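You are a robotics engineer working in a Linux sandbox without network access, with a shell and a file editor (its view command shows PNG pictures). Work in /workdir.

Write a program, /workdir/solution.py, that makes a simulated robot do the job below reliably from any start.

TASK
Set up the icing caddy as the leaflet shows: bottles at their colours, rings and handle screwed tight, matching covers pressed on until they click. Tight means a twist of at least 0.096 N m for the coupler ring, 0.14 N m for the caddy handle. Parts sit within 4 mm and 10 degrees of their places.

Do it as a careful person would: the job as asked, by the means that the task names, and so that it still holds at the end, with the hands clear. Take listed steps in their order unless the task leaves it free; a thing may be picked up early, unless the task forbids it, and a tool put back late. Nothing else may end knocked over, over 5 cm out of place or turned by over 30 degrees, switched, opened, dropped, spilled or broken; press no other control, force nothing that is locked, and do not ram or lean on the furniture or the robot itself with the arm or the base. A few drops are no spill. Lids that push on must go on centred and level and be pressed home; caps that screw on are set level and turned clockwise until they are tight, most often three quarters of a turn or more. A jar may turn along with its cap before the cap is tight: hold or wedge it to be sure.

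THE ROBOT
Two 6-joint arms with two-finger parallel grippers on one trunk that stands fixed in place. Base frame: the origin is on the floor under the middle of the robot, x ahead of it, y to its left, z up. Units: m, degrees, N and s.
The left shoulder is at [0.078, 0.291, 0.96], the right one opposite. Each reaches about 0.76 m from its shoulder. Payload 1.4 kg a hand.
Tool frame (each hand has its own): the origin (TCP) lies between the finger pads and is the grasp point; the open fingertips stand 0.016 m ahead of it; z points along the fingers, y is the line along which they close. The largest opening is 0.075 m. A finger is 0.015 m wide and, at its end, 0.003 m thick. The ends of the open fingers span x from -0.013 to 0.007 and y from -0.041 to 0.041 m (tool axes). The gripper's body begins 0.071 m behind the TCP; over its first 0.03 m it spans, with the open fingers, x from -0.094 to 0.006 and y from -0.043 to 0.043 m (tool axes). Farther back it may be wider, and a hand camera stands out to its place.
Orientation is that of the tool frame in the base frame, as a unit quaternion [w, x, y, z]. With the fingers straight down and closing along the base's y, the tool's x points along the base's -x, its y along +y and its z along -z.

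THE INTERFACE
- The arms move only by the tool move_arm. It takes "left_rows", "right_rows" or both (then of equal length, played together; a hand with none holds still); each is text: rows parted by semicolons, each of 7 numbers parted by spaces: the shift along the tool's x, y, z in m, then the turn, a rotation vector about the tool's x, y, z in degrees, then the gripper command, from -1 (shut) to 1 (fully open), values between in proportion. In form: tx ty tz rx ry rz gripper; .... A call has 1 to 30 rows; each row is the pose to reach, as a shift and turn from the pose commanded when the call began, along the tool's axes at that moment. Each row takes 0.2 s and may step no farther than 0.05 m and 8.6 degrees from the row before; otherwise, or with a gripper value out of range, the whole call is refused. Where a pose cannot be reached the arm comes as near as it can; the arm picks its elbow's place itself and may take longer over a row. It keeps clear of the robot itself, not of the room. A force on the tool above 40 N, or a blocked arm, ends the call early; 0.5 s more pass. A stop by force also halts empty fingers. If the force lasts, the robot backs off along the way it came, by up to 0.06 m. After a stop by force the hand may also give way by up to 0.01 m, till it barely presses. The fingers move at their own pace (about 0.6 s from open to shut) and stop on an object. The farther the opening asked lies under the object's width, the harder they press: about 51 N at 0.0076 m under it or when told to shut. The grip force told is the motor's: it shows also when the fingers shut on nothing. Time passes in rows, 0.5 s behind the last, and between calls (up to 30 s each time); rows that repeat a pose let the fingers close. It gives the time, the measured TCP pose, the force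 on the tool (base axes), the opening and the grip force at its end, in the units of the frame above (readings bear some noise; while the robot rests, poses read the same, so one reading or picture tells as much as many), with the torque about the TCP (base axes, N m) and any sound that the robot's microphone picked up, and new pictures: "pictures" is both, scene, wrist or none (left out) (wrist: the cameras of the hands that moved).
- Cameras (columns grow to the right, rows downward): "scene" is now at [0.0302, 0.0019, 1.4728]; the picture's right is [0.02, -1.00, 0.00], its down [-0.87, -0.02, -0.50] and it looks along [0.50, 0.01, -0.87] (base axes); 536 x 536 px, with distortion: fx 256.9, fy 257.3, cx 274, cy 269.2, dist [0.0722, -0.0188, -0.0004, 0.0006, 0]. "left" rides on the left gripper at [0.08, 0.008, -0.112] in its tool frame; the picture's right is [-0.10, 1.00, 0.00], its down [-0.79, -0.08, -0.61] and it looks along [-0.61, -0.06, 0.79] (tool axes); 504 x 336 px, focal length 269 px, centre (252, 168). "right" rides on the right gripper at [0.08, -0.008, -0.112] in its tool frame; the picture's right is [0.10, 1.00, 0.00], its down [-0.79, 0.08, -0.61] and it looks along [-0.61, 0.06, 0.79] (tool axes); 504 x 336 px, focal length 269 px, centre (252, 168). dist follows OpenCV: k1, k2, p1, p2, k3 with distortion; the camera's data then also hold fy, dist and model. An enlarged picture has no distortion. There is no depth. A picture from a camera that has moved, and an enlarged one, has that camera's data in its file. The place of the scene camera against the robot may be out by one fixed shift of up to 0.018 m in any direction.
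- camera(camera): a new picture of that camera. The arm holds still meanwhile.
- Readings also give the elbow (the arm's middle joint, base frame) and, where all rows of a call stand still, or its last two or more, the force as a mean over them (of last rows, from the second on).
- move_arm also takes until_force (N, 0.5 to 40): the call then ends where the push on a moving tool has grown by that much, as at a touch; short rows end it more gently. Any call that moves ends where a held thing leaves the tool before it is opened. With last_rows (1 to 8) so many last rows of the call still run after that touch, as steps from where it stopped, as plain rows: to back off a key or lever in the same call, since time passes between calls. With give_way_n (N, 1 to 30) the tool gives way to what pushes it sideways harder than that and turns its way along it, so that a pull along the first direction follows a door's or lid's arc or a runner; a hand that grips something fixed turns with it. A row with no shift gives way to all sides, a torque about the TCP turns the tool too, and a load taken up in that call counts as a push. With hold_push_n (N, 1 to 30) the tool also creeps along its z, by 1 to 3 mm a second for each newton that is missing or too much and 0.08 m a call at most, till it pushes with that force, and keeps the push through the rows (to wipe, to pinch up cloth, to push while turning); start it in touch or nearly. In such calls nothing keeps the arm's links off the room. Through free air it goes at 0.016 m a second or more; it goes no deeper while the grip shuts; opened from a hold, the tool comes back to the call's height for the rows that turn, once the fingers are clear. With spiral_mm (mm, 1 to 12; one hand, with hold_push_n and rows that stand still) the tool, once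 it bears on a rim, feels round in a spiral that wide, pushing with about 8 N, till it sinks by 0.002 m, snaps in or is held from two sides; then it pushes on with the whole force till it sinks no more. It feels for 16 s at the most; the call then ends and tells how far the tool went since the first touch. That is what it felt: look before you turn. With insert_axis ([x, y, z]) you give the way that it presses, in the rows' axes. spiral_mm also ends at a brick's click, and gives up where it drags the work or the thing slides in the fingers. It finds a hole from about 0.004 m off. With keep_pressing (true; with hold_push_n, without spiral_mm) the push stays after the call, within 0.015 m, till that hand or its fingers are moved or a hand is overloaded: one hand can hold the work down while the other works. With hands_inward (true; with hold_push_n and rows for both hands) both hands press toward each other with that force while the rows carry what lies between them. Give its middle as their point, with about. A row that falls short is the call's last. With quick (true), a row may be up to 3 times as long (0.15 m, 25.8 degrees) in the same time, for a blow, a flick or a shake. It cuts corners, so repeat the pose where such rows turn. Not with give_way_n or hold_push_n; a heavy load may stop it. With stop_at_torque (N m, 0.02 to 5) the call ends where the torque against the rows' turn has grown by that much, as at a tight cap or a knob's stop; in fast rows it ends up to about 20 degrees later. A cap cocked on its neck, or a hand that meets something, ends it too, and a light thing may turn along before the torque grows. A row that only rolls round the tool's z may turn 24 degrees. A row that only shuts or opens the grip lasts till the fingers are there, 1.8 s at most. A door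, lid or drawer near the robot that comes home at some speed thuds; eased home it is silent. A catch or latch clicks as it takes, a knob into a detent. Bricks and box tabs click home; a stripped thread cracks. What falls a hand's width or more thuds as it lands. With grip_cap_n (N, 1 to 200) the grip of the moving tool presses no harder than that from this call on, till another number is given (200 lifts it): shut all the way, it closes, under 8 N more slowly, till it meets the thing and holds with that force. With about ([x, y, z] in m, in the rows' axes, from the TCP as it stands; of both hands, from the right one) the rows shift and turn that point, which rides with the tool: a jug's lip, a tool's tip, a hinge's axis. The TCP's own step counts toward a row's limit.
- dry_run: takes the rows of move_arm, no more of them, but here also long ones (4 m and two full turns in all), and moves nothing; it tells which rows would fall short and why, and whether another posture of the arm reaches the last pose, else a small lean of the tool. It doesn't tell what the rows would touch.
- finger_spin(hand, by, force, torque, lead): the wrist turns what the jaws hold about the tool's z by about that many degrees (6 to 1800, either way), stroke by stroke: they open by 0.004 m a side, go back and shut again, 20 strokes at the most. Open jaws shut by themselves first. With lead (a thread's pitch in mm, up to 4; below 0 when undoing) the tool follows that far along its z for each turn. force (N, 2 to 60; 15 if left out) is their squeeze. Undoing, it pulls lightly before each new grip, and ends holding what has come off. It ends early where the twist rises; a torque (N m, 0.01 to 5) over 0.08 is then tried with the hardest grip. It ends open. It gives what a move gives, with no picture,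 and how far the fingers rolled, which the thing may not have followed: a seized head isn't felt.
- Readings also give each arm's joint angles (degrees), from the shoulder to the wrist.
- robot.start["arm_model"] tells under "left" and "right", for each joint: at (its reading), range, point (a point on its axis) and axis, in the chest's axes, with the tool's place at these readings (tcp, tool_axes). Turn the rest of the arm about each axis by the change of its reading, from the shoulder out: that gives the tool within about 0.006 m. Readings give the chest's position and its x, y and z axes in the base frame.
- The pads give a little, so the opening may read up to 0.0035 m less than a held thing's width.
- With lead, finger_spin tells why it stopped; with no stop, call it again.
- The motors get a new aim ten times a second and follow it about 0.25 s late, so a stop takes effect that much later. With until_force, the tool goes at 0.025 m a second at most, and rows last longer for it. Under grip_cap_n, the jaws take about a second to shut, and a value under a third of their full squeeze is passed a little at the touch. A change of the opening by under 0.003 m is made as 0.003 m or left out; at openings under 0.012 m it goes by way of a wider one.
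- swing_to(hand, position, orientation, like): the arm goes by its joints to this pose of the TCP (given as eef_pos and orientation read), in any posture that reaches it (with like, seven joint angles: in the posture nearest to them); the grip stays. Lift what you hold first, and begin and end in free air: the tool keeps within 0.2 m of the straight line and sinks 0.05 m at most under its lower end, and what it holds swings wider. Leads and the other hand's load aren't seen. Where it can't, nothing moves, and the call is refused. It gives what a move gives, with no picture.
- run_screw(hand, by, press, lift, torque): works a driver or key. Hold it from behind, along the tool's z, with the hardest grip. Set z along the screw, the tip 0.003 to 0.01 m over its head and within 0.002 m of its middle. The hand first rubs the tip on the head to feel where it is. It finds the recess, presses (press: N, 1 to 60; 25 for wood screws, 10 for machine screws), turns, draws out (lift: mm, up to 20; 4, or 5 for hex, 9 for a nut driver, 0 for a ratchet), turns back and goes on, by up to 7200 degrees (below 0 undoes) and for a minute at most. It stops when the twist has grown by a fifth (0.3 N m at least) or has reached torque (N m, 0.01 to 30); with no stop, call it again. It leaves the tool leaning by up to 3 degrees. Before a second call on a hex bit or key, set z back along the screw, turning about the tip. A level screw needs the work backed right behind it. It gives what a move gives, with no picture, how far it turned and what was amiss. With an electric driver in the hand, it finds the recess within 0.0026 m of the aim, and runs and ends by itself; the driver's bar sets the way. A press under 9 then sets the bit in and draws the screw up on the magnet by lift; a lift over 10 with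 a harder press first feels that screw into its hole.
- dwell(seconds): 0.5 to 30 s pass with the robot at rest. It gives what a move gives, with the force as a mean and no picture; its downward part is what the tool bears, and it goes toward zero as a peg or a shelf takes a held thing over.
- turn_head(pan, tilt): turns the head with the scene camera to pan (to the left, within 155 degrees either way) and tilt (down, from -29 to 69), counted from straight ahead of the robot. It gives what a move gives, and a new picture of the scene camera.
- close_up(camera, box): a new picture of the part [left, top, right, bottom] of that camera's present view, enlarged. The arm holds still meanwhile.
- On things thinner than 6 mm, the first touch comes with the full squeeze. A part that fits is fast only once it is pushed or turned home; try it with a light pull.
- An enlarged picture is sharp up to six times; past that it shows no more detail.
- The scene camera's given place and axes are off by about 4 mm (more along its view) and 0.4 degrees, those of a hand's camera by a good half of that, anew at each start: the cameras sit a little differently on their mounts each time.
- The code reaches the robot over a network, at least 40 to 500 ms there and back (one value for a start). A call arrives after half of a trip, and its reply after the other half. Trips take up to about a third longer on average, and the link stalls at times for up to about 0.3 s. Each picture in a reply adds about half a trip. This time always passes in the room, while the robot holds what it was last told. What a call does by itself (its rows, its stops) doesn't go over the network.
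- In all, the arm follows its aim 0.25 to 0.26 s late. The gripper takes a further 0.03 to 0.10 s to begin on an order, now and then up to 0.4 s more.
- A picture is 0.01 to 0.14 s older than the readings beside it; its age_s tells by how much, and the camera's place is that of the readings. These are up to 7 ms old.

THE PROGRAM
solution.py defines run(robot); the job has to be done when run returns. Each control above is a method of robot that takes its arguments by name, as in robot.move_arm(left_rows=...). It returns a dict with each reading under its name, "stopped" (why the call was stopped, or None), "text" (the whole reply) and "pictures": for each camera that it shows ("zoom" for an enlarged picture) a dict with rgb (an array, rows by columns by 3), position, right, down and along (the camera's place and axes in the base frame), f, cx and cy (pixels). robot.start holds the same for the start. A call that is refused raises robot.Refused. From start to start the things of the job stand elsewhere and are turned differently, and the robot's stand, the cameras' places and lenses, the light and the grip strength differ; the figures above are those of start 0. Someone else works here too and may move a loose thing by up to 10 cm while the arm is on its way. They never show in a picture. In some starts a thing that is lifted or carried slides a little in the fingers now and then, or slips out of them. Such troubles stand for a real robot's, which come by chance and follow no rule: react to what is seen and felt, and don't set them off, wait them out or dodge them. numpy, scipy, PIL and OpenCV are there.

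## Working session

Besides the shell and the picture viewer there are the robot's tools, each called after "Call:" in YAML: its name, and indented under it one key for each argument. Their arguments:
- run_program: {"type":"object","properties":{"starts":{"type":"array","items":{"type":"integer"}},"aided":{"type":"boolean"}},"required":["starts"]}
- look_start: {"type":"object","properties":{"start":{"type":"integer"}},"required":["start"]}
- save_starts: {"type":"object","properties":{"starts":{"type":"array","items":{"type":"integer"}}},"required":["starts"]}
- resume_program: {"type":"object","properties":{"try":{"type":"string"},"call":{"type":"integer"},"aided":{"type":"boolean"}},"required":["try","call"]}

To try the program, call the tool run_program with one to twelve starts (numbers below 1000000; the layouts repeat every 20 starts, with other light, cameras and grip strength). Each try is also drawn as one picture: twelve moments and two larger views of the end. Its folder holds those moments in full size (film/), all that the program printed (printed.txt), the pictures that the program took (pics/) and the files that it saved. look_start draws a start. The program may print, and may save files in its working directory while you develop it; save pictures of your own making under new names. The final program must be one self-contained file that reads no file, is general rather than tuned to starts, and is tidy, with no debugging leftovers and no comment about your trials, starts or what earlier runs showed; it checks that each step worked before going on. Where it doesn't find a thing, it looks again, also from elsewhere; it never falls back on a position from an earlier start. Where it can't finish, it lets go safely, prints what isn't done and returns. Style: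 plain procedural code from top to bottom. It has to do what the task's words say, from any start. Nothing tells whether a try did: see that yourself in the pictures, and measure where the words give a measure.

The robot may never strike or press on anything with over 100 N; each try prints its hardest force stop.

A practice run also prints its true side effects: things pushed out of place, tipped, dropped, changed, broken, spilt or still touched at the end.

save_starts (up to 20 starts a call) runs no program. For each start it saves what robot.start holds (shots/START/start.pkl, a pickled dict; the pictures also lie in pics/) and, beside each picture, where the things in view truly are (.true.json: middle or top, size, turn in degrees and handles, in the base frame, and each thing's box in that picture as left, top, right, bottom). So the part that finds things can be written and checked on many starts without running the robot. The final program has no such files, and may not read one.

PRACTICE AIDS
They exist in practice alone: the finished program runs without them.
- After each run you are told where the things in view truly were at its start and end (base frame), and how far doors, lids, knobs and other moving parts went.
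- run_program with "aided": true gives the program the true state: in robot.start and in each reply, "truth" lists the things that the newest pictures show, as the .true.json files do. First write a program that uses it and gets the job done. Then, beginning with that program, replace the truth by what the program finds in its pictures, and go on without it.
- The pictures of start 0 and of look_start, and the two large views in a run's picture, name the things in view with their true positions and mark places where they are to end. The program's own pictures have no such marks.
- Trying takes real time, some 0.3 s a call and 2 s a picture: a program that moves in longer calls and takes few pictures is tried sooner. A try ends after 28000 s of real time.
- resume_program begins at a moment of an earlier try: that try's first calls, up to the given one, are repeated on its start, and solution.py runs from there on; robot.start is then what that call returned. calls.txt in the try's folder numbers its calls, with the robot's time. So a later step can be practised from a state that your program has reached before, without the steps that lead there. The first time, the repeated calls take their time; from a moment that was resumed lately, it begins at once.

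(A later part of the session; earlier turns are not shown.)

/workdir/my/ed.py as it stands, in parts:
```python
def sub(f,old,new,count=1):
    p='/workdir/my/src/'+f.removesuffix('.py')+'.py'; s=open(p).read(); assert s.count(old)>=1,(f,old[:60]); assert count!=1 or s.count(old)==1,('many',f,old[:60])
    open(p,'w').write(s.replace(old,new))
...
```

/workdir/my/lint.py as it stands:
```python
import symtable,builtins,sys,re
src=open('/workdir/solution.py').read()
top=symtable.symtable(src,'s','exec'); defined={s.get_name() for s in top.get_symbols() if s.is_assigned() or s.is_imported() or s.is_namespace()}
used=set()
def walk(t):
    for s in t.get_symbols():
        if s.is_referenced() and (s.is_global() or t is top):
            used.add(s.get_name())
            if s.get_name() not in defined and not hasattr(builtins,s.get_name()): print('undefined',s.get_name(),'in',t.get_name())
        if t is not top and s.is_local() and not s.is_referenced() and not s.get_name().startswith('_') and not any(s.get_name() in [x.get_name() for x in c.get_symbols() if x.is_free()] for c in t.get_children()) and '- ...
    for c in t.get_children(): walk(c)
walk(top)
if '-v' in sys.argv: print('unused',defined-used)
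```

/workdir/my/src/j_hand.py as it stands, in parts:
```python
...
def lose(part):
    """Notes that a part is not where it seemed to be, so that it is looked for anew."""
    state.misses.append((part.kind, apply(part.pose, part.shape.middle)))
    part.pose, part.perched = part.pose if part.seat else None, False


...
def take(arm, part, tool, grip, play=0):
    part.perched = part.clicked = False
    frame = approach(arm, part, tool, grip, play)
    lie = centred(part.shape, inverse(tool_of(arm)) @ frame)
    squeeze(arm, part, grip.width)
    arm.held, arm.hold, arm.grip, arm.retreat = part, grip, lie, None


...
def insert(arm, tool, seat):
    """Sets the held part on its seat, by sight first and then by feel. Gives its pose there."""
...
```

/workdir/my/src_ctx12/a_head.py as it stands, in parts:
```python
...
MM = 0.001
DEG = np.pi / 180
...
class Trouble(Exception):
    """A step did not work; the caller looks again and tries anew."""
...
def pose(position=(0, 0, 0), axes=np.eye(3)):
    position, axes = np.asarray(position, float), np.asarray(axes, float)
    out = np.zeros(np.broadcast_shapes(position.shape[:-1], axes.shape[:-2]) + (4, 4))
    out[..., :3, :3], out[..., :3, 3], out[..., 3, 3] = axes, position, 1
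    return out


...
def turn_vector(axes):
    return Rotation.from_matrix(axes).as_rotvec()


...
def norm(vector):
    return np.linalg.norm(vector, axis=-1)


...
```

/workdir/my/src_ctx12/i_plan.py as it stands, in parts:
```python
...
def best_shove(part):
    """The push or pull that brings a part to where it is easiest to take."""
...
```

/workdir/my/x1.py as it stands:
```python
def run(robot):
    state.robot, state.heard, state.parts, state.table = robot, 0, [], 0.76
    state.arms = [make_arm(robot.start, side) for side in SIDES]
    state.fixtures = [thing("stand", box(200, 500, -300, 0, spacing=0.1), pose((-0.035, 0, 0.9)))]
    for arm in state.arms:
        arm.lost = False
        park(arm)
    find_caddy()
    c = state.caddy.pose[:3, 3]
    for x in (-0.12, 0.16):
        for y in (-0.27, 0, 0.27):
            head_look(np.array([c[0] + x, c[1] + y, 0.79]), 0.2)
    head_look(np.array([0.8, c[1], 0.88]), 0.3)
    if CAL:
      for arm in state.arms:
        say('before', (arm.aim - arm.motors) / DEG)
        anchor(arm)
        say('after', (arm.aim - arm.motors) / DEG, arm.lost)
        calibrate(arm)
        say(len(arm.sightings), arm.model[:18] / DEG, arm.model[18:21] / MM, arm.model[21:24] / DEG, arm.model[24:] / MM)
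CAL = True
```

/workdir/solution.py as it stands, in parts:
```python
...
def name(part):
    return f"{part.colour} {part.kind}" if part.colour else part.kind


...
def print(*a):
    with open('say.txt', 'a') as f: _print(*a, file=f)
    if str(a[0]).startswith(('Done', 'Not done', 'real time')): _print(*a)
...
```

View /workdir/tmp/m.png

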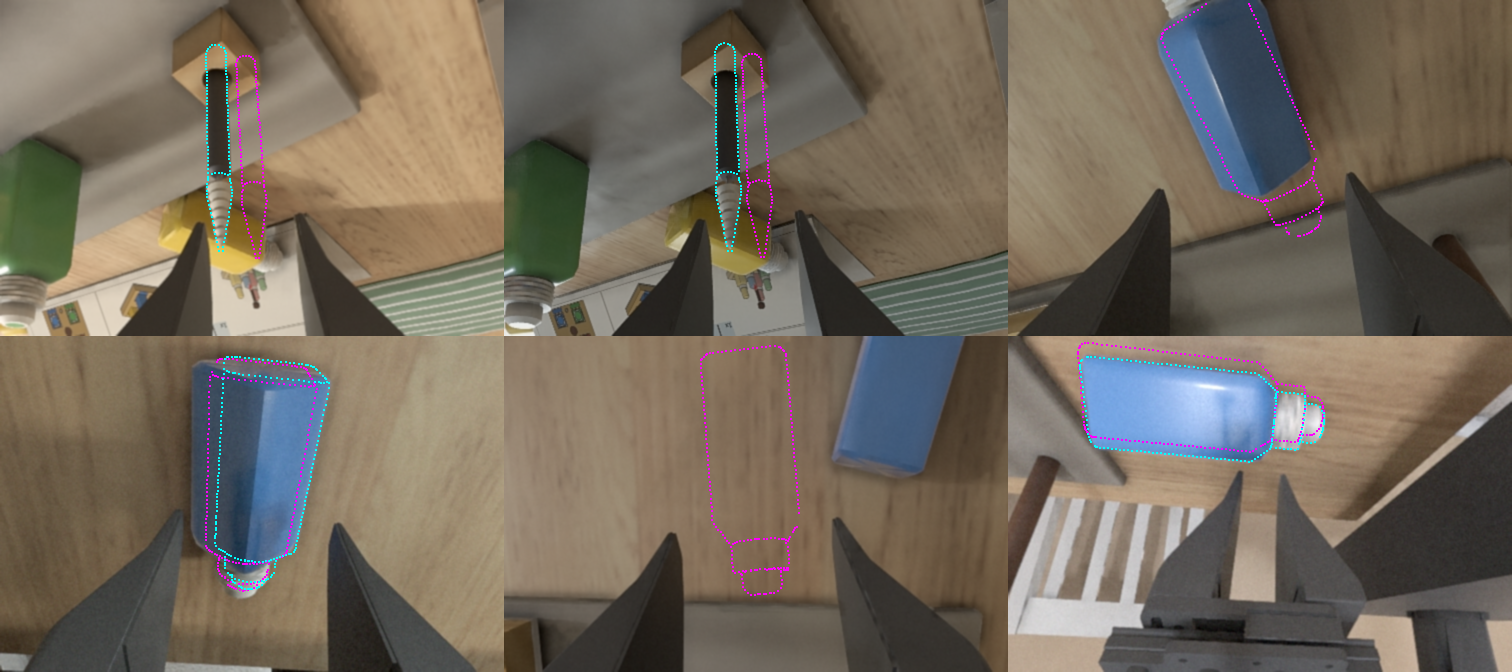

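```bash
cd /workdir && cat my/build.sh && wc -l my/src/* && awk 'length>120 {print FILENAME": "FNR": "length}' my/src/*.py
```

```text
#!/bin/bash
# build.sh            -> final program; build.sh dbg -> with logging; build.sh x1 -> experiment my/x1.py with logging
cd /workdir
if [ -z "$1" ]; then cat my/src/*.py | grep -vE '^\s*(say|note|tell|checkpoint)\(' | sed -e :a -e '/^\n*$/{$d;N;ba' -e '}' > solution.py
elif [ "$1" = dbg ]; then cat my/src/*.py my/dbg.py > solution.py
else cat my/src/*.py my/$1.py my/dbg.py > solution.py; fi
python3 my/lint.py; wc -l solution.py
    91 my/src/a_head.py
    68 my/src/b_shapes.py
    58 my/src/c_kit.py
   169 my/src/d_vision.py
   222 my/src/e_arm.py
   146 my/src/f_room.py
   110 my/src/g_look.py
   276 my/src/h_find.py
   300 my/src/i_plan.py
   520 my/src/j_hand.py
   163 my/src/k_job.py
  2123 total
my/src/h_find.py: 6: 121
my/src/h_find.py: 216: 162
my/src/h_find.py: 257: 128
my/src/i_plan.py: 188: 252
my/src/i_plan.py: 297: 216
my/src/j_hand.py: 38: 186
my/src/j_hand.py: 46: 121
my/src/j_hand.py: 176: 194
my/src/j_hand.py: 303: 155
my/src/j_hand.py: 402: 121
my/src/j_hand.py: 480: 133
```

```bash
cd /workdir && diff -r my/src_ctx12 my/src
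```

```text
diff -r my/src_ctx12/h_find.py my/src/h_find.py
6c6
<           "blue": (212, 25, 0.4, 1, 0.2, 9), "handle": (8, 17, 0.15, 0.7, 0, 0.95), "brush": (0, 181, -1, 0.3, 0, 0.65),
---
>           "blue": (212, 25, 0.4, 1, 0.2, 9), "handle": (8, 17, 0.15, 0.7, 0, 0.95), "brush": (0, 181, -1, 0.45, 0, 0.62),
67c67
<     centre = state.caddy.pose[:3, 3] - UP * CADDY_HEIGHT
---
>     centre, prior = state.caddy.pose[:3, 3] - UP * CADDY_HEIGHT, doubt([5, 5, 0.01], [0.01, 0.01, 1])
69,70c69,72
<     frame = best_scans(picture, TRAY, frames, 0.08, 1)[0]
<     state.tray.pose = fit([picture], TRAY, frame, doubt([5, 5, 0.01], [0.01, 0.01, 1])).pose
---
>     frame = fit([picture], TRAY, best_scans(picture, TRAY, frames, 0.08, 1)[0], prior).pose
>     starts = [spun(shifted(frame, [x * MM, 0, 0]), yaw * DEG) for x in range(-6, 7, 2) for yaw in (-0.5, 0, 0.5)]
>     fits = [fit([picture], TRAY, frame, prior, 2 * MM, start=start) for start in starts]
>     state.tray.pose = max(fits, key=lambda one: one.support).pose
119a122
>     middle = apply(found.pose, shape.middle)
121c124
<     misses = sum(kind == part.kind and norm(point - found.pivot) < 12 * MM for kind, point in state.misses)
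---
>     misses = sum(kind == part.kind and norm(point - middle) < 12 * MM for kind, point in state.misses[-6:])
127c130
<     if part.colour or part.kind == "handle":
---
>     if part.colour or part.kind in ("handle", "brush"):
138,139c141,142
< def either_way(picture, part, found, margin):
<     """A ring or a cover looks much the same from both ends; the other way round must be better by the margin."""
---
> def lookalikes(part, frame):
>     """Poses that look much like the given one: end for end, on an edge instead of a side, or a little aside."""
141,143c144,154
<         other = judge(picture, part, flipped(part, found.pose))
<         return other if other.mark > found.mark + margin else found
<     return found
---
>         return [flipped(part, frame)]
>     if part.kind == "brush":
>         aside = 3 * MM * np.cross(UP, frame[:3, 2])
>         return [state.holder.pose] + [shifted(frame, sign * aside) for sign in (1, -1) if aside.any()]
>     return [spun(frame, 45 * DEG)] if part.kind == "bottle" and tilt_of(frame) > 30 * DEG else []
> 
> 
> def best_rival(picture, part, found, margin):
>     """The fit as found, unless a lookalike is better by the margin."""
>     rivals = [judge(picture, part, frame) for frame in lookalikes(part, found.pose)]
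>     return max([found] + rivals, key=lambda one: one.mark + margin * (one is found))
193c204
<                 best = max(best, either_way(picture, part, found, 0), key=lambda one: one.mark)
---
>                 best = max(best, best_rival(picture, part, found, 0), key=lambda one: one.mark)
234c245
<         found = either_way(picture, part, judge(picture, part, part.pose), 0.12)
---
>         found = best_rival(picture, part, judge(picture, part, part.pose), 0.12)
diff -r my/src_ctx12/j_hand.py my/src/j_hand.py
18a19,24
> def lose(part):
>     """Notes that a part is not where it seemed to be, so that it is looked for anew."""
>     state.misses.append((part.kind, apply(part.pose, part.shape.middle)))
>     part.pose, part.perched = part.pose if part.seat else None, False
> 
> 
23,26c29,36
<     frames = [part.pose] + best_scans(picture, shape, [part.pose], 12 * MM, 1, others=others)
<     prior = rest_doubt(part, part.pose, 3) + doubt([0, 0, 2], 0)
<     found = max((fit([picture], shape, part.pose, prior, 4 * MM, others, start=frame) for frame in frames),
<                 key=lambda one: one.support)
---
> 
>     def best_fit(frames, radius):
>         fits = [fit([picture], shape, frame, rest_doubt(part, frame, 3) + doubt([0, 0, 2], 0), 4 * MM, others,
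>                     start=start) for frame in frames
>                 for start in [frame] + best_scans(picture, shape, [frame], radius, 1, others=others)]
>         return max(fits, key=lambda one: one.support)
> 
>     found = best_fit([part.pose], 12 * MM)
30a41,49
>     if not part.seat:
>         frames = lookalikes(part, found.pose) + [part.pose] * bool(found.support < 0.5)
>         other = best_fit(frames, 25 * MM if found.support < 0.5 else 2 * MM) if frames else found
>         say("  rival", round(other.support, 2), (other.pivot - found.pivot) / MM)
>         if other.support > max(found.support + 0.05, 0.5):
>             if other.pose[:3, :3].ravel() @ found.pose[:3, :3].ravel() < 2.8 or norm(other.pivot - found.pivot) > 8 * MM:
>                 part.pose = other.pose
>                 raise Trouble(f"the {name(part)} lies otherwise than it seemed")
>             found = other
32,33c51
<         state.misses.append((part.kind, apply(part.pose, shape.middle)))
<         part.pose, part.perched = part.pose if part.seat else None, False
---
>         lose(part)
35,39d52
<     if part.kind in TWO_FACED and not part.seat:
<         other = fit([picture], shape, flipped(part, found.pose), prior, 4 * MM, others)
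<         if other.support > found.support + 0.05:
<             part.pose = other.pose
<             raise Trouble(f"the {name(part)} lies the other way round")
diff -r my/src_ctx12/k_job.py my/src/k_job.py
127c127
<     state.parts += [thing(kind, SHAPES[kind]) for kind in ["handle", "brush"] + ["tip"] * 4 + ["ring"] * 4]
---
>     state.parts += [thing(kind, SHAPES[kind]) for kind in ["handle", "brush"] + ["ring"] * 4 + ["tip"] * 4]
```

```bash
cd /workdir && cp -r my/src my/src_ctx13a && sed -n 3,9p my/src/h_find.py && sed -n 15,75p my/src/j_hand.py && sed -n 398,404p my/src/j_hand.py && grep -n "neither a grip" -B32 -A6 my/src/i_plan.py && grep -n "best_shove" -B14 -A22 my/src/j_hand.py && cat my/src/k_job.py
```

```text
COLOURS = ("red", "yellow", "green", "blue")
# Hue and its spread in degrees, the range of saturation, the range of brightness against the tray's.
PAINTS = {"red": (0, 14, 0.42, 1, 0.2, 9), "yellow": (50, 14, 0.53, 1, 0.2, 9), "green": (130, 35, 0.27, 1, 0.2, 9),
          "blue": (212, 25, 0.4, 1, 0.2, 9), "handle": (8, 17, 0.15, 0.7, 0, 0.95), "brush": (0, 181, -1, 0.45, 0, 0.62),
          "ring": (0, 181, -1, 2, 0, 0.8), "tip": (0, 181, -1, 2, 0, 9)}
# The tilts in degrees at which a part comes to rest.
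RESTS = {"bottle": (0, 52, 64, 77, 90), "handle": (0, 82, 87, 93), "cover": (0, 90, 180), "ring": (0, 90, 180),
    outside = [hand_room(tools, opening, things, floor=False).min() + 1 * MM for opening in openings]
    return openings[np.minimum(outside, (openings - width) / 2).round(3).argmax()]


def lose(part):
    """Notes that a part is not where it seemed to be, so that it is looked for anew."""
    state.misses.append((part.kind, apply(part.pose, part.shape.middle)))
    part.pose, part.perched = part.pose if part.seat else None, False


def sight_part(arm, part):
    """Looks at a part with the hand camera. Gives its pose as this hand finds it."""
    shape, others = part.shape, screens(part)
    picture = hand_look(arm, apply(part.pose, shape.middle), shape.size + 20 * MM)

    def best_fit(frames, radius):
        fits = [fit([picture], shape, frame, rest_doubt(part, frame, 3) + doubt([0, 0, 2], 0), 4 * MM, others,
                    start=start) for frame in frames
                for start in [frame] + best_scans(picture, shape, [frame], radius, 1, others=others)]
        return max(fits, key=lambda one: one.support)

    found = best_fit([part.pose], 12 * MM)
    note(picture, [(part.shape, found.pose)], "part")
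    say("  part", name(part), round(found.support, 2), found.count, (found.pivot - apply(part.pose, part.shape.middle)) / MM, turn_vector(found.pose[:3, :3] @ part.pose[:3, :3].T) / DEG)
    if found.count < 20:
        raise Trouble(f"the {name(part)} is hidden from the hand's camera")
    if not part.seat:
        frames = lookalikes(part, found.pose) + [part.pose] * bool(found.support < 0.5)
        other = best_fit(frames, 25 * MM if found.support < 0.5 else 2 * MM) if frames else found
        say("  rival", round(other.support, 2), (other.pivot - found.pivot) / MM)
        if other.support > max(found.support + 0.05, 0.5):
            if other.pose[:3, :3].ravel() @ found.pose[:3, :3].ravel() < 2.8 or norm(other.pivot - found.pivot) > 8 * MM:
                part.pose = other.pose
                raise Trouble(f"the {name(part)} lies otherwise than it seemed")
            found = other
    if found.support < 0.42:
        lose(part)
        raise Trouble(f"the {name(part)} is not where it was")
    return found.pose


def off_ground(tool, opening, margin):
    """The tool's pose, raised where the hand would come nearer to the ground than the margin."""
    skin = apply(tool, hand_skin(opening))
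    return shifted(tool, UP * max((ground(skin) - skin[:, 2]).max() + margin, 0))


def drawn_in(arm, tool):
    """The tool's pose, drawn toward the robot by up to 15 mm where the arm would be at full stretch."""
    tools = shifted(tool, np.outer(range(16), [-MM, 0, 0]))
    return tools[(joints_for(arm, shifted(tools, arm.trim))[1] > 2 * DEG).argmax()] if tool[0, 3] > 0.65 else tool


def approach(arm, part, tool, grip, play=0):
    """Brings the open fingers round the part, after a close look at it. Gives the part's pose."""
    set_fingers(arm, opening_for(line(backed(tool, grip.back), tool, 20 * MM), grip.width + play, part))
    travel(arm, joints_for(arm, backed(tool, grip.back))[0])
    frame = sight_part(arm, part)
    rise = (apply(frame, part.shape.middle) - apply(part.pose, part.shape.middle))[2]
    tool = drawn_in(arm, off_ground(frame @ inverse(part.pose) @ tool, arm.opening, rise + 1.5 * MM))
    arm.retreat = backed(tool, grip.back)
        fits += aslant(picture, part, seat)
    found = max(fits, key=lambda one: one.support)
    offset = found.pivot - apply(expected, part.shape.middle)
    note(picture, [(part.shape, found.pose)], "sits")
    say("  sits", picture.camera, round(found.support, 2), found.count, offset / MM, round(tilt_of(found.pose) / DEG, 1))
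    if found.support < enough:
        return False, None
262-
263-def tugs(part):
264-    """As pushes, but with the near end of a long part pinched between the fingertips."""
265-    way = unit(part.pose[:3, 2] * [1, 1, 0]) * -np.sign(part.pose[0, 2])
266-    points = apply(part.pose, part.shape.edges[:, :3])
267-    end = points[points @ way > (points @ way).max() - 5 * MM]
268-    width = np.ptp(end @ np.cross(UP, way))
269-    pinch = np.r_[end.mean(0)[:2], end[:, 2].max() - 0.17 * width] - way * 8 * MM
270-    hands = [Record(tool=backed(pose(axes=hand_axes(yaw * DEG, tilt * DEG)), 11 * MM), width=width, back=45 * MM,
271-                    flat=True) for tilt in range(30, 66, 2) for yaw in (-15, 0, 15)]
272-    return pushes(part, hands, pose(pinch, turn(UP * np.arctan2(way[1], way[0]))), way, zip(STROKES, STROKES), 2)
273-
274-
275-def best_shove(part):
276-    """The push or pull that brings a part to where it is easiest to take."""
277-    skin, middle = apply(part.pose, part.shape.skin), apply(part.pose, part.shape.middle)
278-    low, top = ground(middle) + np.clip(middle[2] - ground(middle), 12 * MM, 18 * MM), skin[:, 2].max()
279-    options = list(tugs(part)) if part.shape.height > 0.1 and tilt_of(part.pose) > 70 * DEG else []
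280-    styles = [(low, 18 * MM, 0, 0)] + [(top - depth, run_up, risk, depth + 16 * MM) for depth, run_up, risk in RAKES]
281-    for way, (height, run_up, risk, drop) in itertools.product(COMPASS, styles):
282-        # A part that could roll off is best pushed lengthwise, never aslant; a bottle crosswise, to fall on a side.
283-        rolling = abs(way @ np.cross(UP, part.pose[:3, 2])) * {"bottle": -1, "tip": 0}.get(part.kind, 1)
284-        if 0.27 < rolling < 0.96:
285-            continue
286-        behind = run_up - ((skin - middle) @ way).min()
287-        lengths = zip(STROKES + run_up, STROKES)
288-        if drop and rolling > 0.5:
289-            # It rolls under the fingers at half their pace, and would shoot away if they ran off its top.
290-            lengths = [(2 * behind, behind)]
291-        start = pose(np.r_[middle[:2], height] - way * behind)
292-        options += pushes(part, PUSHERS, start, way, lengths, risk + 2 * rolling, drop)
293-    if not options:
294:        raise Trouble(f"neither a grip nor a push reaches the {name(part)}")
295-    present = ease_at(part, part.pose)
296-    options.sort(key=lambda option: (option.ease > present - 1, option.cost + option.ease))
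297-    say("SHOVE", name(part), round(present, 1), [(round(float(o.cost), 1), round(float(o.ease), 1), o.arm.side, (o.push / MM).round()[:2].tolist(), round(o.drop / MM), round(o.hand.width / MM)) for o in options[:4]])
298-    return options[0]
299-
300-
97-    frame = approach(arm, part, tool, grip, play)
98-    lie = centred(part.shape, inverse(tool_of(arm)) @ frame)
99-    squeeze(arm, part, grip.width)
100-    arm.held, arm.hold, arm.grip, arm.retreat = part, grip, lie, None
101-
102-
103-def pick(part, leg):
104-    take(leg.arm, part, leg.pick, leg.grip, leg.play)
105-    leg.arm.retreat = shifted(tool_of(leg.arm), LIFT)
106-    withdraw(leg.arm, fade=False)
107-
108-
109-def shove(part):
110-    """Pushes or pulls a part that no grip reaches along the ground with the fingertips."""
111:    move = best_shove(part)
112-    arm, way, pinched = move.arm, unit(move.push), move.hand.width > 0
113-    part.shoves.append(way)
114-    park(other_than(arm))
115-    wanted = approach(arm, part, move.tool, move.hand) @ inverse(part.pose) @ move.tool
116-    start, opening = tool_of(arm), arm.opening
117-    sunk = drawn_in(arm, shifted(start, -UP * move.drop))
118-    end = shifted(sunk, way * max(norm(move.push) - 2 * max(way @ (sunk - wanted)[:3, 3], 0), 0))
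119-    corners = [start, sunk, end, shifted(end, UP * move.drop)]
120-    if pinched:
121-        set_fingers(arm, 0, 15)
122-    arm.retreat = backed(corners[-1], move.hand.back)
123-    trace(arm, np.vstack([line(*ends, 3 * MM) for ends in itertools.pairwise(corners)]), fade=False)
124-    if pinched:
125-        set_fingers(arm, opening)
126-    part.pose, part.perched = move.end, False
127-    withdraw(arm)
128-
129-
130-def held_pose(arm):
131-    return tool_of(arm) @ arm.grip
132-
133-
# ---------------------------------------------------------------- the job

# In mm: how high a part's foot is over the caddy's top when it is set on, how deep it goes in or over,
# from how high it is brought, half of what a picture of it takes in, and its play on the seat.
SEATS = {"brush": (-24.5, 24.5, 38, 70, 1.7), "bottle": (-24.5, 24.5, 38, 90, 2.2), "tip": (75.8, 10.4, 25, 40, 1),
         "ring": (73.7, 40, 54, 45, 1), "cover": (82, 31.7, 46, 50, 1), "handle": (4.2, 10, 131, 100, 1)}
# The squeeze lets the fingers slip well before a thread would strip; the twist is the reading of a tight part.
THREADS = {"ring": Record(length=10 * MM, pitch=3.3 * MM, slack=3 * MM, squeeze=17, twist=0.21),
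           "handle": Record(length=4.2 * MM, pitch=1 * MM, slack=4.5 * MM, squeeze=26, twist=0.28)}


def seat_for(kind, colour):
    height, depth, lift, view, play = np.array(SEATS[kind]) * MM
    spot = state.sockets[colour] if colour else BRUSH_HOLE * (kind == "brush")
    stack = [part for part in state.parts if colour and part.seat and part.seat.colour == colour]
    return Record(colour=colour, base=stack or [state.caddy], pose=state.caddy.pose @ pose(spot + UP * height),
                  depth=depth, lift=lift, view=view, play=play, thread=THREADS.get(kind))


def seated(kind, colour):
    return next((part for part in state.parts if part.kind == kind and part.seat and part.seat.colour == colour), None)


def choose(parts):
    """Of these loose parts, the one that is easiest to take."""
    if all(part.pose is None for part in parts):
        parts[0].pose = look_around(parts[0])
    return min((part for part in parts if part.pose is not None),
               key=lambda part: (not part.perched, part.tries, tilt_of(part.pose) > 0.3, part.pose[0, 3]))


def landed(parts, seat):
    """Looks whether one of these parts, missing since it was handled, has fallen on the seat or is perched there."""
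    part = max(parts, key=lambda part: (part.pose is None, part.tries))
    if part.pose is None and any(one.tries for one in parts):
        part.pose = seat.pose
        good, frame = sits(head_look(apply(seat.pose, part.shape.middle), part.shape.size + 15 * MM), part, seat)
        part.pose, part.perched = frame, frame is not None
        if good:
            book(part, seat)
    return part.seat is not None


def bring(kind, colour):
    """Takes a part and fits it, or else puts it down so that it can be taken with a better grip."""
    survey()
    if kind == "ring":
        confirm(seated("tip", colour))
    seat = seat_for(kind, colour)
    loose = [part for part in state.parts if part.kind == kind and part.colour in (None, colour) and not part.seat]
    if landed(loose, seat):
        return
    part = choose(loose)
    part.tries += 1
    leg = plan(part, seat)
    if leg is None:
        if kind != "bottle" and any(one.kind == kind and not one.seat and not one.tries for one in state.parts):
            raise Trouble(f"no grip reaches the {name(part)} yet")
        shove(part)
        return
    arm = leg.arm
    park(other_than(arm))
    part.failed.append((arm.side, leg.grip.tool))
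    pick(part, leg)
    if leg.last:
        goal = set_on(arm, leg.put, seat)
        if kind == "cover":
            press(arm, goal)
        let_go(arm)
        check_seated(arm, part, seat_for(kind, colour))
        tell(part)
    else:
        put_down(arm, leg.put, leg.frame)
        part.failed.pop()
        part.tries -= 1


def recover():
    """Leaves both hands empty and clear of the work."""
    for arm in state.arms:
        arm.push = np.zeros(3)
        if not arm.held and arm.opening < arm.width:
            set_fingers(arm, min(arm.width + 14 * MM, 75 * MM))
        if arm.retreat is not None:
            withdraw(arm)
        if arm.held:
            put_down(arm, *spare_place(arm))


def attempt(action, *arguments):
    """Runs an action from a clear start. Tells whether it went through."""
    try:
        recover()
        action(*arguments)
        return True
    except (Trouble, state.robot.Refused, ValueError, IndexError, cv2.error) as trouble:
        print(f"Setback: {trouble}.")
        return False


def insist(action, *arguments):
    return any(attempt(action, *arguments) for _ in range(4))


def finished(step):
    part = seated(*step)
    return part is not None and part.fast


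def park_both():
    for arm in state.arms:
        park(arm)


def prepare(robot):
    """Finds the things and learns the arms' errors. Tells whether that worked."""
    state.robot, state.table = robot, 0.76
    state.parts, state.misses, state.white = [], [], {}
    state.arms = [make_arm(robot.start, side) for side in SIDES]
    state.caddy, state.tray, state.leaflet = thing("caddy", CADDY), thing("tray", TRAY), thing("leaflet", LEAFLET)
    state.holder, state.peg = thing("holder", HOLDER), thing("peg", PEG)
    state.fixtures = [state.caddy, state.tray, state.leaflet, state.holder, state.peg,
                      thing("stand", STAND, pose((-0.035, 0, 0.91)))]
    if not (insist(park_both) and insist(find_caddy) and insist(find_fixtures)):
        return False
    state.parts = [thing(kind, SHAPES[kind], colour=colour) for kind in ("bottle", "cover") for colour in COLOURS]
    state.parts += [thing(kind, SHAPES[kind]) for kind in ["handle", "brush"] + ["ring"] * 4 + ["tip"] * 4]
    return insist(survey) and all(insist(calibrate, arm) for arm in state.arms)


def steps():
    """The leaflet's steps. Far sockets come first, and of those the one across from where such parts lie."""
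    out = [("brush", None)]
    for kind in ("bottle", "tip", "ring", "cover"):
        side = np.sign(sum((part.pose - state.caddy.pose)[1, 3] for part in state.parts
                           if part.kind == kind and part.pose is not None))
        out += [(kind, colour) for colour in sorted(COLOURS, key=lambda one: state.sockets[one] @ [-2, side, 0])]
    return out + [("handle", None)]


def work():
    """Goes through the steps. Within one kind of part, a place that gives trouble waits for the others."""
    tries = dict.fromkeys(steps(), 0)
    while todo := [step for step in tries if not finished(step)]:
        step = min((step for step in todo if step[0] == todo[0][0]), key=lambda step: tries[step] // 5)
        if tries[step] == 20:
            break
        tries[step] += 1
        checkpoint(*step)
        if seated(*step):
            attempt(press_home if step[0] == "cover" else screw, seated(*step))
        else:
            attempt(bring, *step)
    insist(park_both)
    names = [f"{kind} at {colour}" if colour else kind for kind, colour in todo]
    print("Not done: " + ", ".join(names) if todo else "Done.")


def run(robot):
    if prepare(robot):
        work()
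    else:
        print("Not done: nothing is set up, as the caddy could not be found or measured.")
```

```bash
cd /workdir && cat > tmp/e13.py <<'EOF'
import sys; sys.path.insert(0, "my")
from ed import sub
sub("h_find.py", '''          "blue": (212, 25, 0.4, 1, 0.2, 9), "handle": (8, 17, 0.15, 0.7, 0, 0.95), "brush": (0, 181, -1, 0.45, 0, 0.62),
          "ring": (0, 181, -1, 2, 0, 0.8), "tip": (0, 181, -1, 2, 0, 9)}''',
'''          "blue": (212, 25, 0.4, 1, 0.2, 9), "handle": (8, 17, 0.15, 0.7, 0, 0.95),
          "brush": (0, 181, -1, 0.45, 0, 0.62), "ring": (0, 181, -1, 2, 0, 0.8), "tip": (0, 181, -1, 2, 0, 9)}''')
sub("j_hand.py", '''            if other.pose[:3, :3].ravel() @ found.pose[:3, :3].ravel() < 2.8 or norm(other.pivot - found.pivot) > 8 * MM:
''', '''            turned = norm(turn_vector(other.pose[:3, :3] @ found.pose[:3, :3].T))
            if turned > 26 * DEG or norm(other.pivot - found.pivot) > 8 * MM:
''')
sub("i_plan.py", '''    if not options:
        raise Trouble(f"neither a grip nor a push reaches the {name(part)}")
''', '''    if not options:
        return None
''')
sub("i_plan.py", '''"""The push or pull that brings a part to where it is easiest to take."""''',
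'''"""The push or pull that brings a part to where it is easiest to take, if any reaches it."""''')
sub("j_hand.py", '''    move = best_shove(part)
''', '''    move = best_shove(part)
    if move is None:
        lose(part)
        raise Trouble(f"neither a grip nor a push reaches the {name(part)}")
''')
EOF
cat my/ed.py | head -20; python3 tmp/e13.py && grep -n "def turn_vector" -A10 my/src/a_head.py && my/build.sh && awk 'length>120 {print FILENAME": "FNR": "length}' solution.py; python3 -c "
import ast;ast.parse(open('/workdir/solution.py').read());print('ok')"; grep -nE "\b(say|note|tell|checkpoint)\(|open\(" solution.py
```

```text
def sub(f,old,new,count=1):
    p='/workdir/my/src/'+f.removesuffix('.py')+'.py'; s=open(p).read(); assert s.count(old)>=1,(f,old[:60]); assert count!=1 or s.count(old)==1,('many',f,old[:60])
    open(p,'w').write(s.replace(old,new))
def func(f,name,new):
    "replaces a top-level def"
    import re
    p='/workdir/my/src/'+f.removesuffix('.py')+'.py'; s=open(p).read(); m=re.search(rf'^def {name}\(.*?(?=\n\n\n|\n*\Z)',s,re.S|re.M); assert m,name
    open(p,'w').write(s[:m.start()]+new.strip('\n')+s[m.end():])
48:def turn_vector(axes):
49-    return Rotation.from_matrix(axes).as_rotvec()
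50-
51-
52-def inverse(frame):
53-    return np.linalg.inv(frame)
54-
55-
56-def apply(frame, points):
57-    return np.asarray(points) @ np.swapaxes(frame[..., :3, :3], -1, -2) + (
58-        frame[:3, 3] if frame.ndim == 2 else frame[..., None, :3, 3])
2098 solution.py
ok
```

```bash
cd /workdir && ls -t runs | head -5 && wc -l solution.py && grep -n "neither a grip" -B4 solution.py && python3 my/lint.py && cp solution.py tmp/final_ctx13a.py && ps aux --sort=-%cpu | head -5
```

```text
040_start0
039_start94
039_start92
039_start72
039_start74
2098 solution.py
1540-    """Pushes or pulls a part that no grip reaches along the ground with the fingertips."""
1541-    move = best_shove(part)
1542-    if move is None:
1543-        lose(part)
1544:        raise Trouble(f"neither a grip nor a push reaches the {name(part)}")
USER       PID %CPU %MEM    VSZ   RSS TTY      STAT START   TIME COMMAND
root         1  0.2  0.3  64864 12832 ?        S<Ll 09:34   1:38 /process_api --firecracker-init --addr 0.0.0.0:2024 --max-ws-buffer-size 32768 --block-local-connections --log-vsock-port 5002 --control-vsock-port 5001 --listen-vsock-port 2024 --tcp-readiness-only --auth-required
root      6011  0.1  0.0      0     0 ?        I    21:11   0:02 [kdamond.0]
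root      5668  0.0  0.0      0     0 ?        I    19:44   0:00 [kworker/0:1-virtio_vsock]
```

Call:
run_program:
  starts: [400,401]
  aided: false

```text
start 400: the program ran to its end; ended at 3812 s after 1771 calls; force stops 0; side effects: none; picture: runs/041_start400/film.png
truly, at the start (base frame, m): red icing bottle middle [0.289, 0.105, 0.774], turned -170.0 degrees; icing tip middle [0.4, -0.177, 0.785], turned 156.0 degrees; yellow icing bottle middle [0.53, 0.21, 0.821], turned -90.0 degrees; icing tip middle [0.638, -0.114, 0.773], turned 88.0 degrees; green icing bottle middle [0.53, 0.13, 0.821], turned -90.0 degrees; icing tip middle [0.321, -0.237, 0.773], turned 104.0 degrees; blue icing bottle middle [0.335, 0.194, 0.809], turned 139.0 degrees; icing tip middle [0.32, -0.324, 0.773], turned 49.0 degrees; coupler ring middle [0.485, -0.15, 0.774], turned -90.0 degrees; red tip cover middle [0.602, -0.302, 0.781], turned 0.0 degrees; coupler ring middle [0.494, -0.2, 0.774], turned 175.0 degrees; yellow tip cover middle [0.586, -0.16, 0.781], turned 103.0 degrees; coupler ring middle [0.485, -0.27, 0.774], turned -90.0 degrees; green tip cover middle [0.555, -0.33, 0.786], turned -90.0 degrees; coupler ring middle [0.485, -0.33, 0.774], turned -90.0 degrees; blue tip cover middle [0.687, -0.223, 0.769], turned 177.0 degrees
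truly, at the end (base frame, m): red icing bottle middle [0.516, 0.022, 0.829], turned 88.0 degrees; icing tip middle [0.431, 0.021, 0.893], turned 180.0 degrees; yellow icing bottle middle [0.516, -0.062, 0.829], turned -91.0 degrees; green icing bottle middle [0.431, 0.021, 0.829], turned 179.0 degrees; blue icing bottle middle [0.431, -0.063, 0.829], turned 178.0 degrees; tip brush middle [0.406, -0.02, 0.828], turned -135.0 degrees; coupler ring middle [0.431, 0.021, 0.87], turned -16.0 degrees; red tip cover middle [0.516, 0.022, 0.899], turned 148.0 degrees; coupler ring middle [0.431, -0.063, 0.87], turned -123.0 degrees; yellow tip cover middle [0.516, -0.062, 0.899], turned 172.0 degrees; coupler ring middle [0.516, -0.062, 0.87], turned -17.0 degrees; green tip cover middle [0.431, 0.021, 0.899], turned -45.0 degrees; coupler ring middle [0.516, 0.022, 0.87], turned -17.0 degrees; blue tip cover middle [0.431, -0.063, 0.899], turned -26.0 degrees; caddy handle middle [0.474, -0.02, 0.88], turned 135.0 degrees
Setback: the red bottle is not where it was.
Setback: the red bottle does not go on its seat.
Setback: the red bottle is not where it was.
Setback: the red bottle was not found.
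Setback: the red bottle was not found.
Setback: the red bottle is not where it was.
Setback: the red bottle lies otherwise than it seemed.
Done.

start 401: the program ran to its end; ended at 3185 s after 1451 calls; force stops 0; side effects: none; picture: runs/041_start401/film.png
truly, at the start (base frame, m): red icing bottle middle [0.425, 0.18, 0.821], turned -90.0 degrees; icing tip middle [0.36, -0.034, 0.773], turned -61.0 degrees; yellow icing bottle middle [0.685, 0.203, 0.802], turned -10.0 degrees; icing tip middle [0.437, -0.245, 0.785], turned 68.0 degrees; green icing bottle middle [0.53, 0.18, 0.821], turned -90.0 degrees; icing tip middle [0.662, -0.021, 0.764], turned -93.0 degrees; blue icing bottle middle [0.425, 0.26, 0.821], turned -90.0 degrees; icing tip middle [0.36, -0.208, 0.773], turned -161.0 degrees; tip brush middle [0.53, 0.33, 0.82], turned -90.0 degrees; coupler ring middle [0.485, -0.1, 0.774], turned -90.0 degrees; red tip cover middle [0.555, -0.22, 0.786], turned -90.0 degrees; coupler ring middle [0.501, -0.16, 0.774], turned 54.0 degrees; yellow tip cover middle [0.619, -0.127, 0.781], turned 0.0 degrees; coupler ring middle [0.485, -0.22, 0.774], turned -90.0 degrees; green tip cover middle [0.555, -0.28, 0.786], turned -90.0 degrees; coupler ring middle [0.485, -0.28, 0.774], turned -90.0 degrees
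truly, at the end (base frame, m): red icing bottle middle [0.516, 0.071, 0.829], turned -92.0 degrees; yellow icing bottle middle [0.516, -0.012, 0.829], turned -3.0 degrees; green icing bottle middle [0.432, 0.071, 0.829], turned 178.0 degrees; icing tip middle [0.432, -0.012, 0.893], turned -67.0 degrees; blue icing bottle middle [0.432, -0.012, 0.829], turned 178.0 degrees; tip brush middle [0.407, 0.03, 0.828], turned -90.0 degrees; coupler ring middle [0.432, 0.071, 0.87], turned -31.0 degrees; red tip cover middle [0.516, 0.072, 0.899], turned -60.0 degrees; coupler ring middle [0.432, -0.012, 0.87], turned 111.0 degrees; yellow tip cover middle [0.516, -0.012, 0.899], turned -94.0 degrees; coupler ring middle [0.516, -0.012, 0.87], turned -33.0 degrees; green tip cover middle [0.432, 0.071, 0.899], turned -45.0 degrees; coupler ring middle [0.516, 0.071, 0.87], turned -2.0 degrees; blue tip cover middle [0.432, -0.012, 0.899], turned -76.0 degrees; caddy handle middle [0.474, 0.03, 0.88], turned -121.0 degrees
Done.
```

```bash
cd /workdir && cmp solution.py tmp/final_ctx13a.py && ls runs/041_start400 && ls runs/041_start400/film
```

```text
calls.txt
film
film.png
pics
printed.txt
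solution.py
00_0s.png
01_110s.png
02_184s.png
03_376s.png
04_582s.png
05_1002s.png
06_1248s.png
07_1717s.png
08_2114s.png
09_2883s.png
10_3369s.png
11_3812s.png
```

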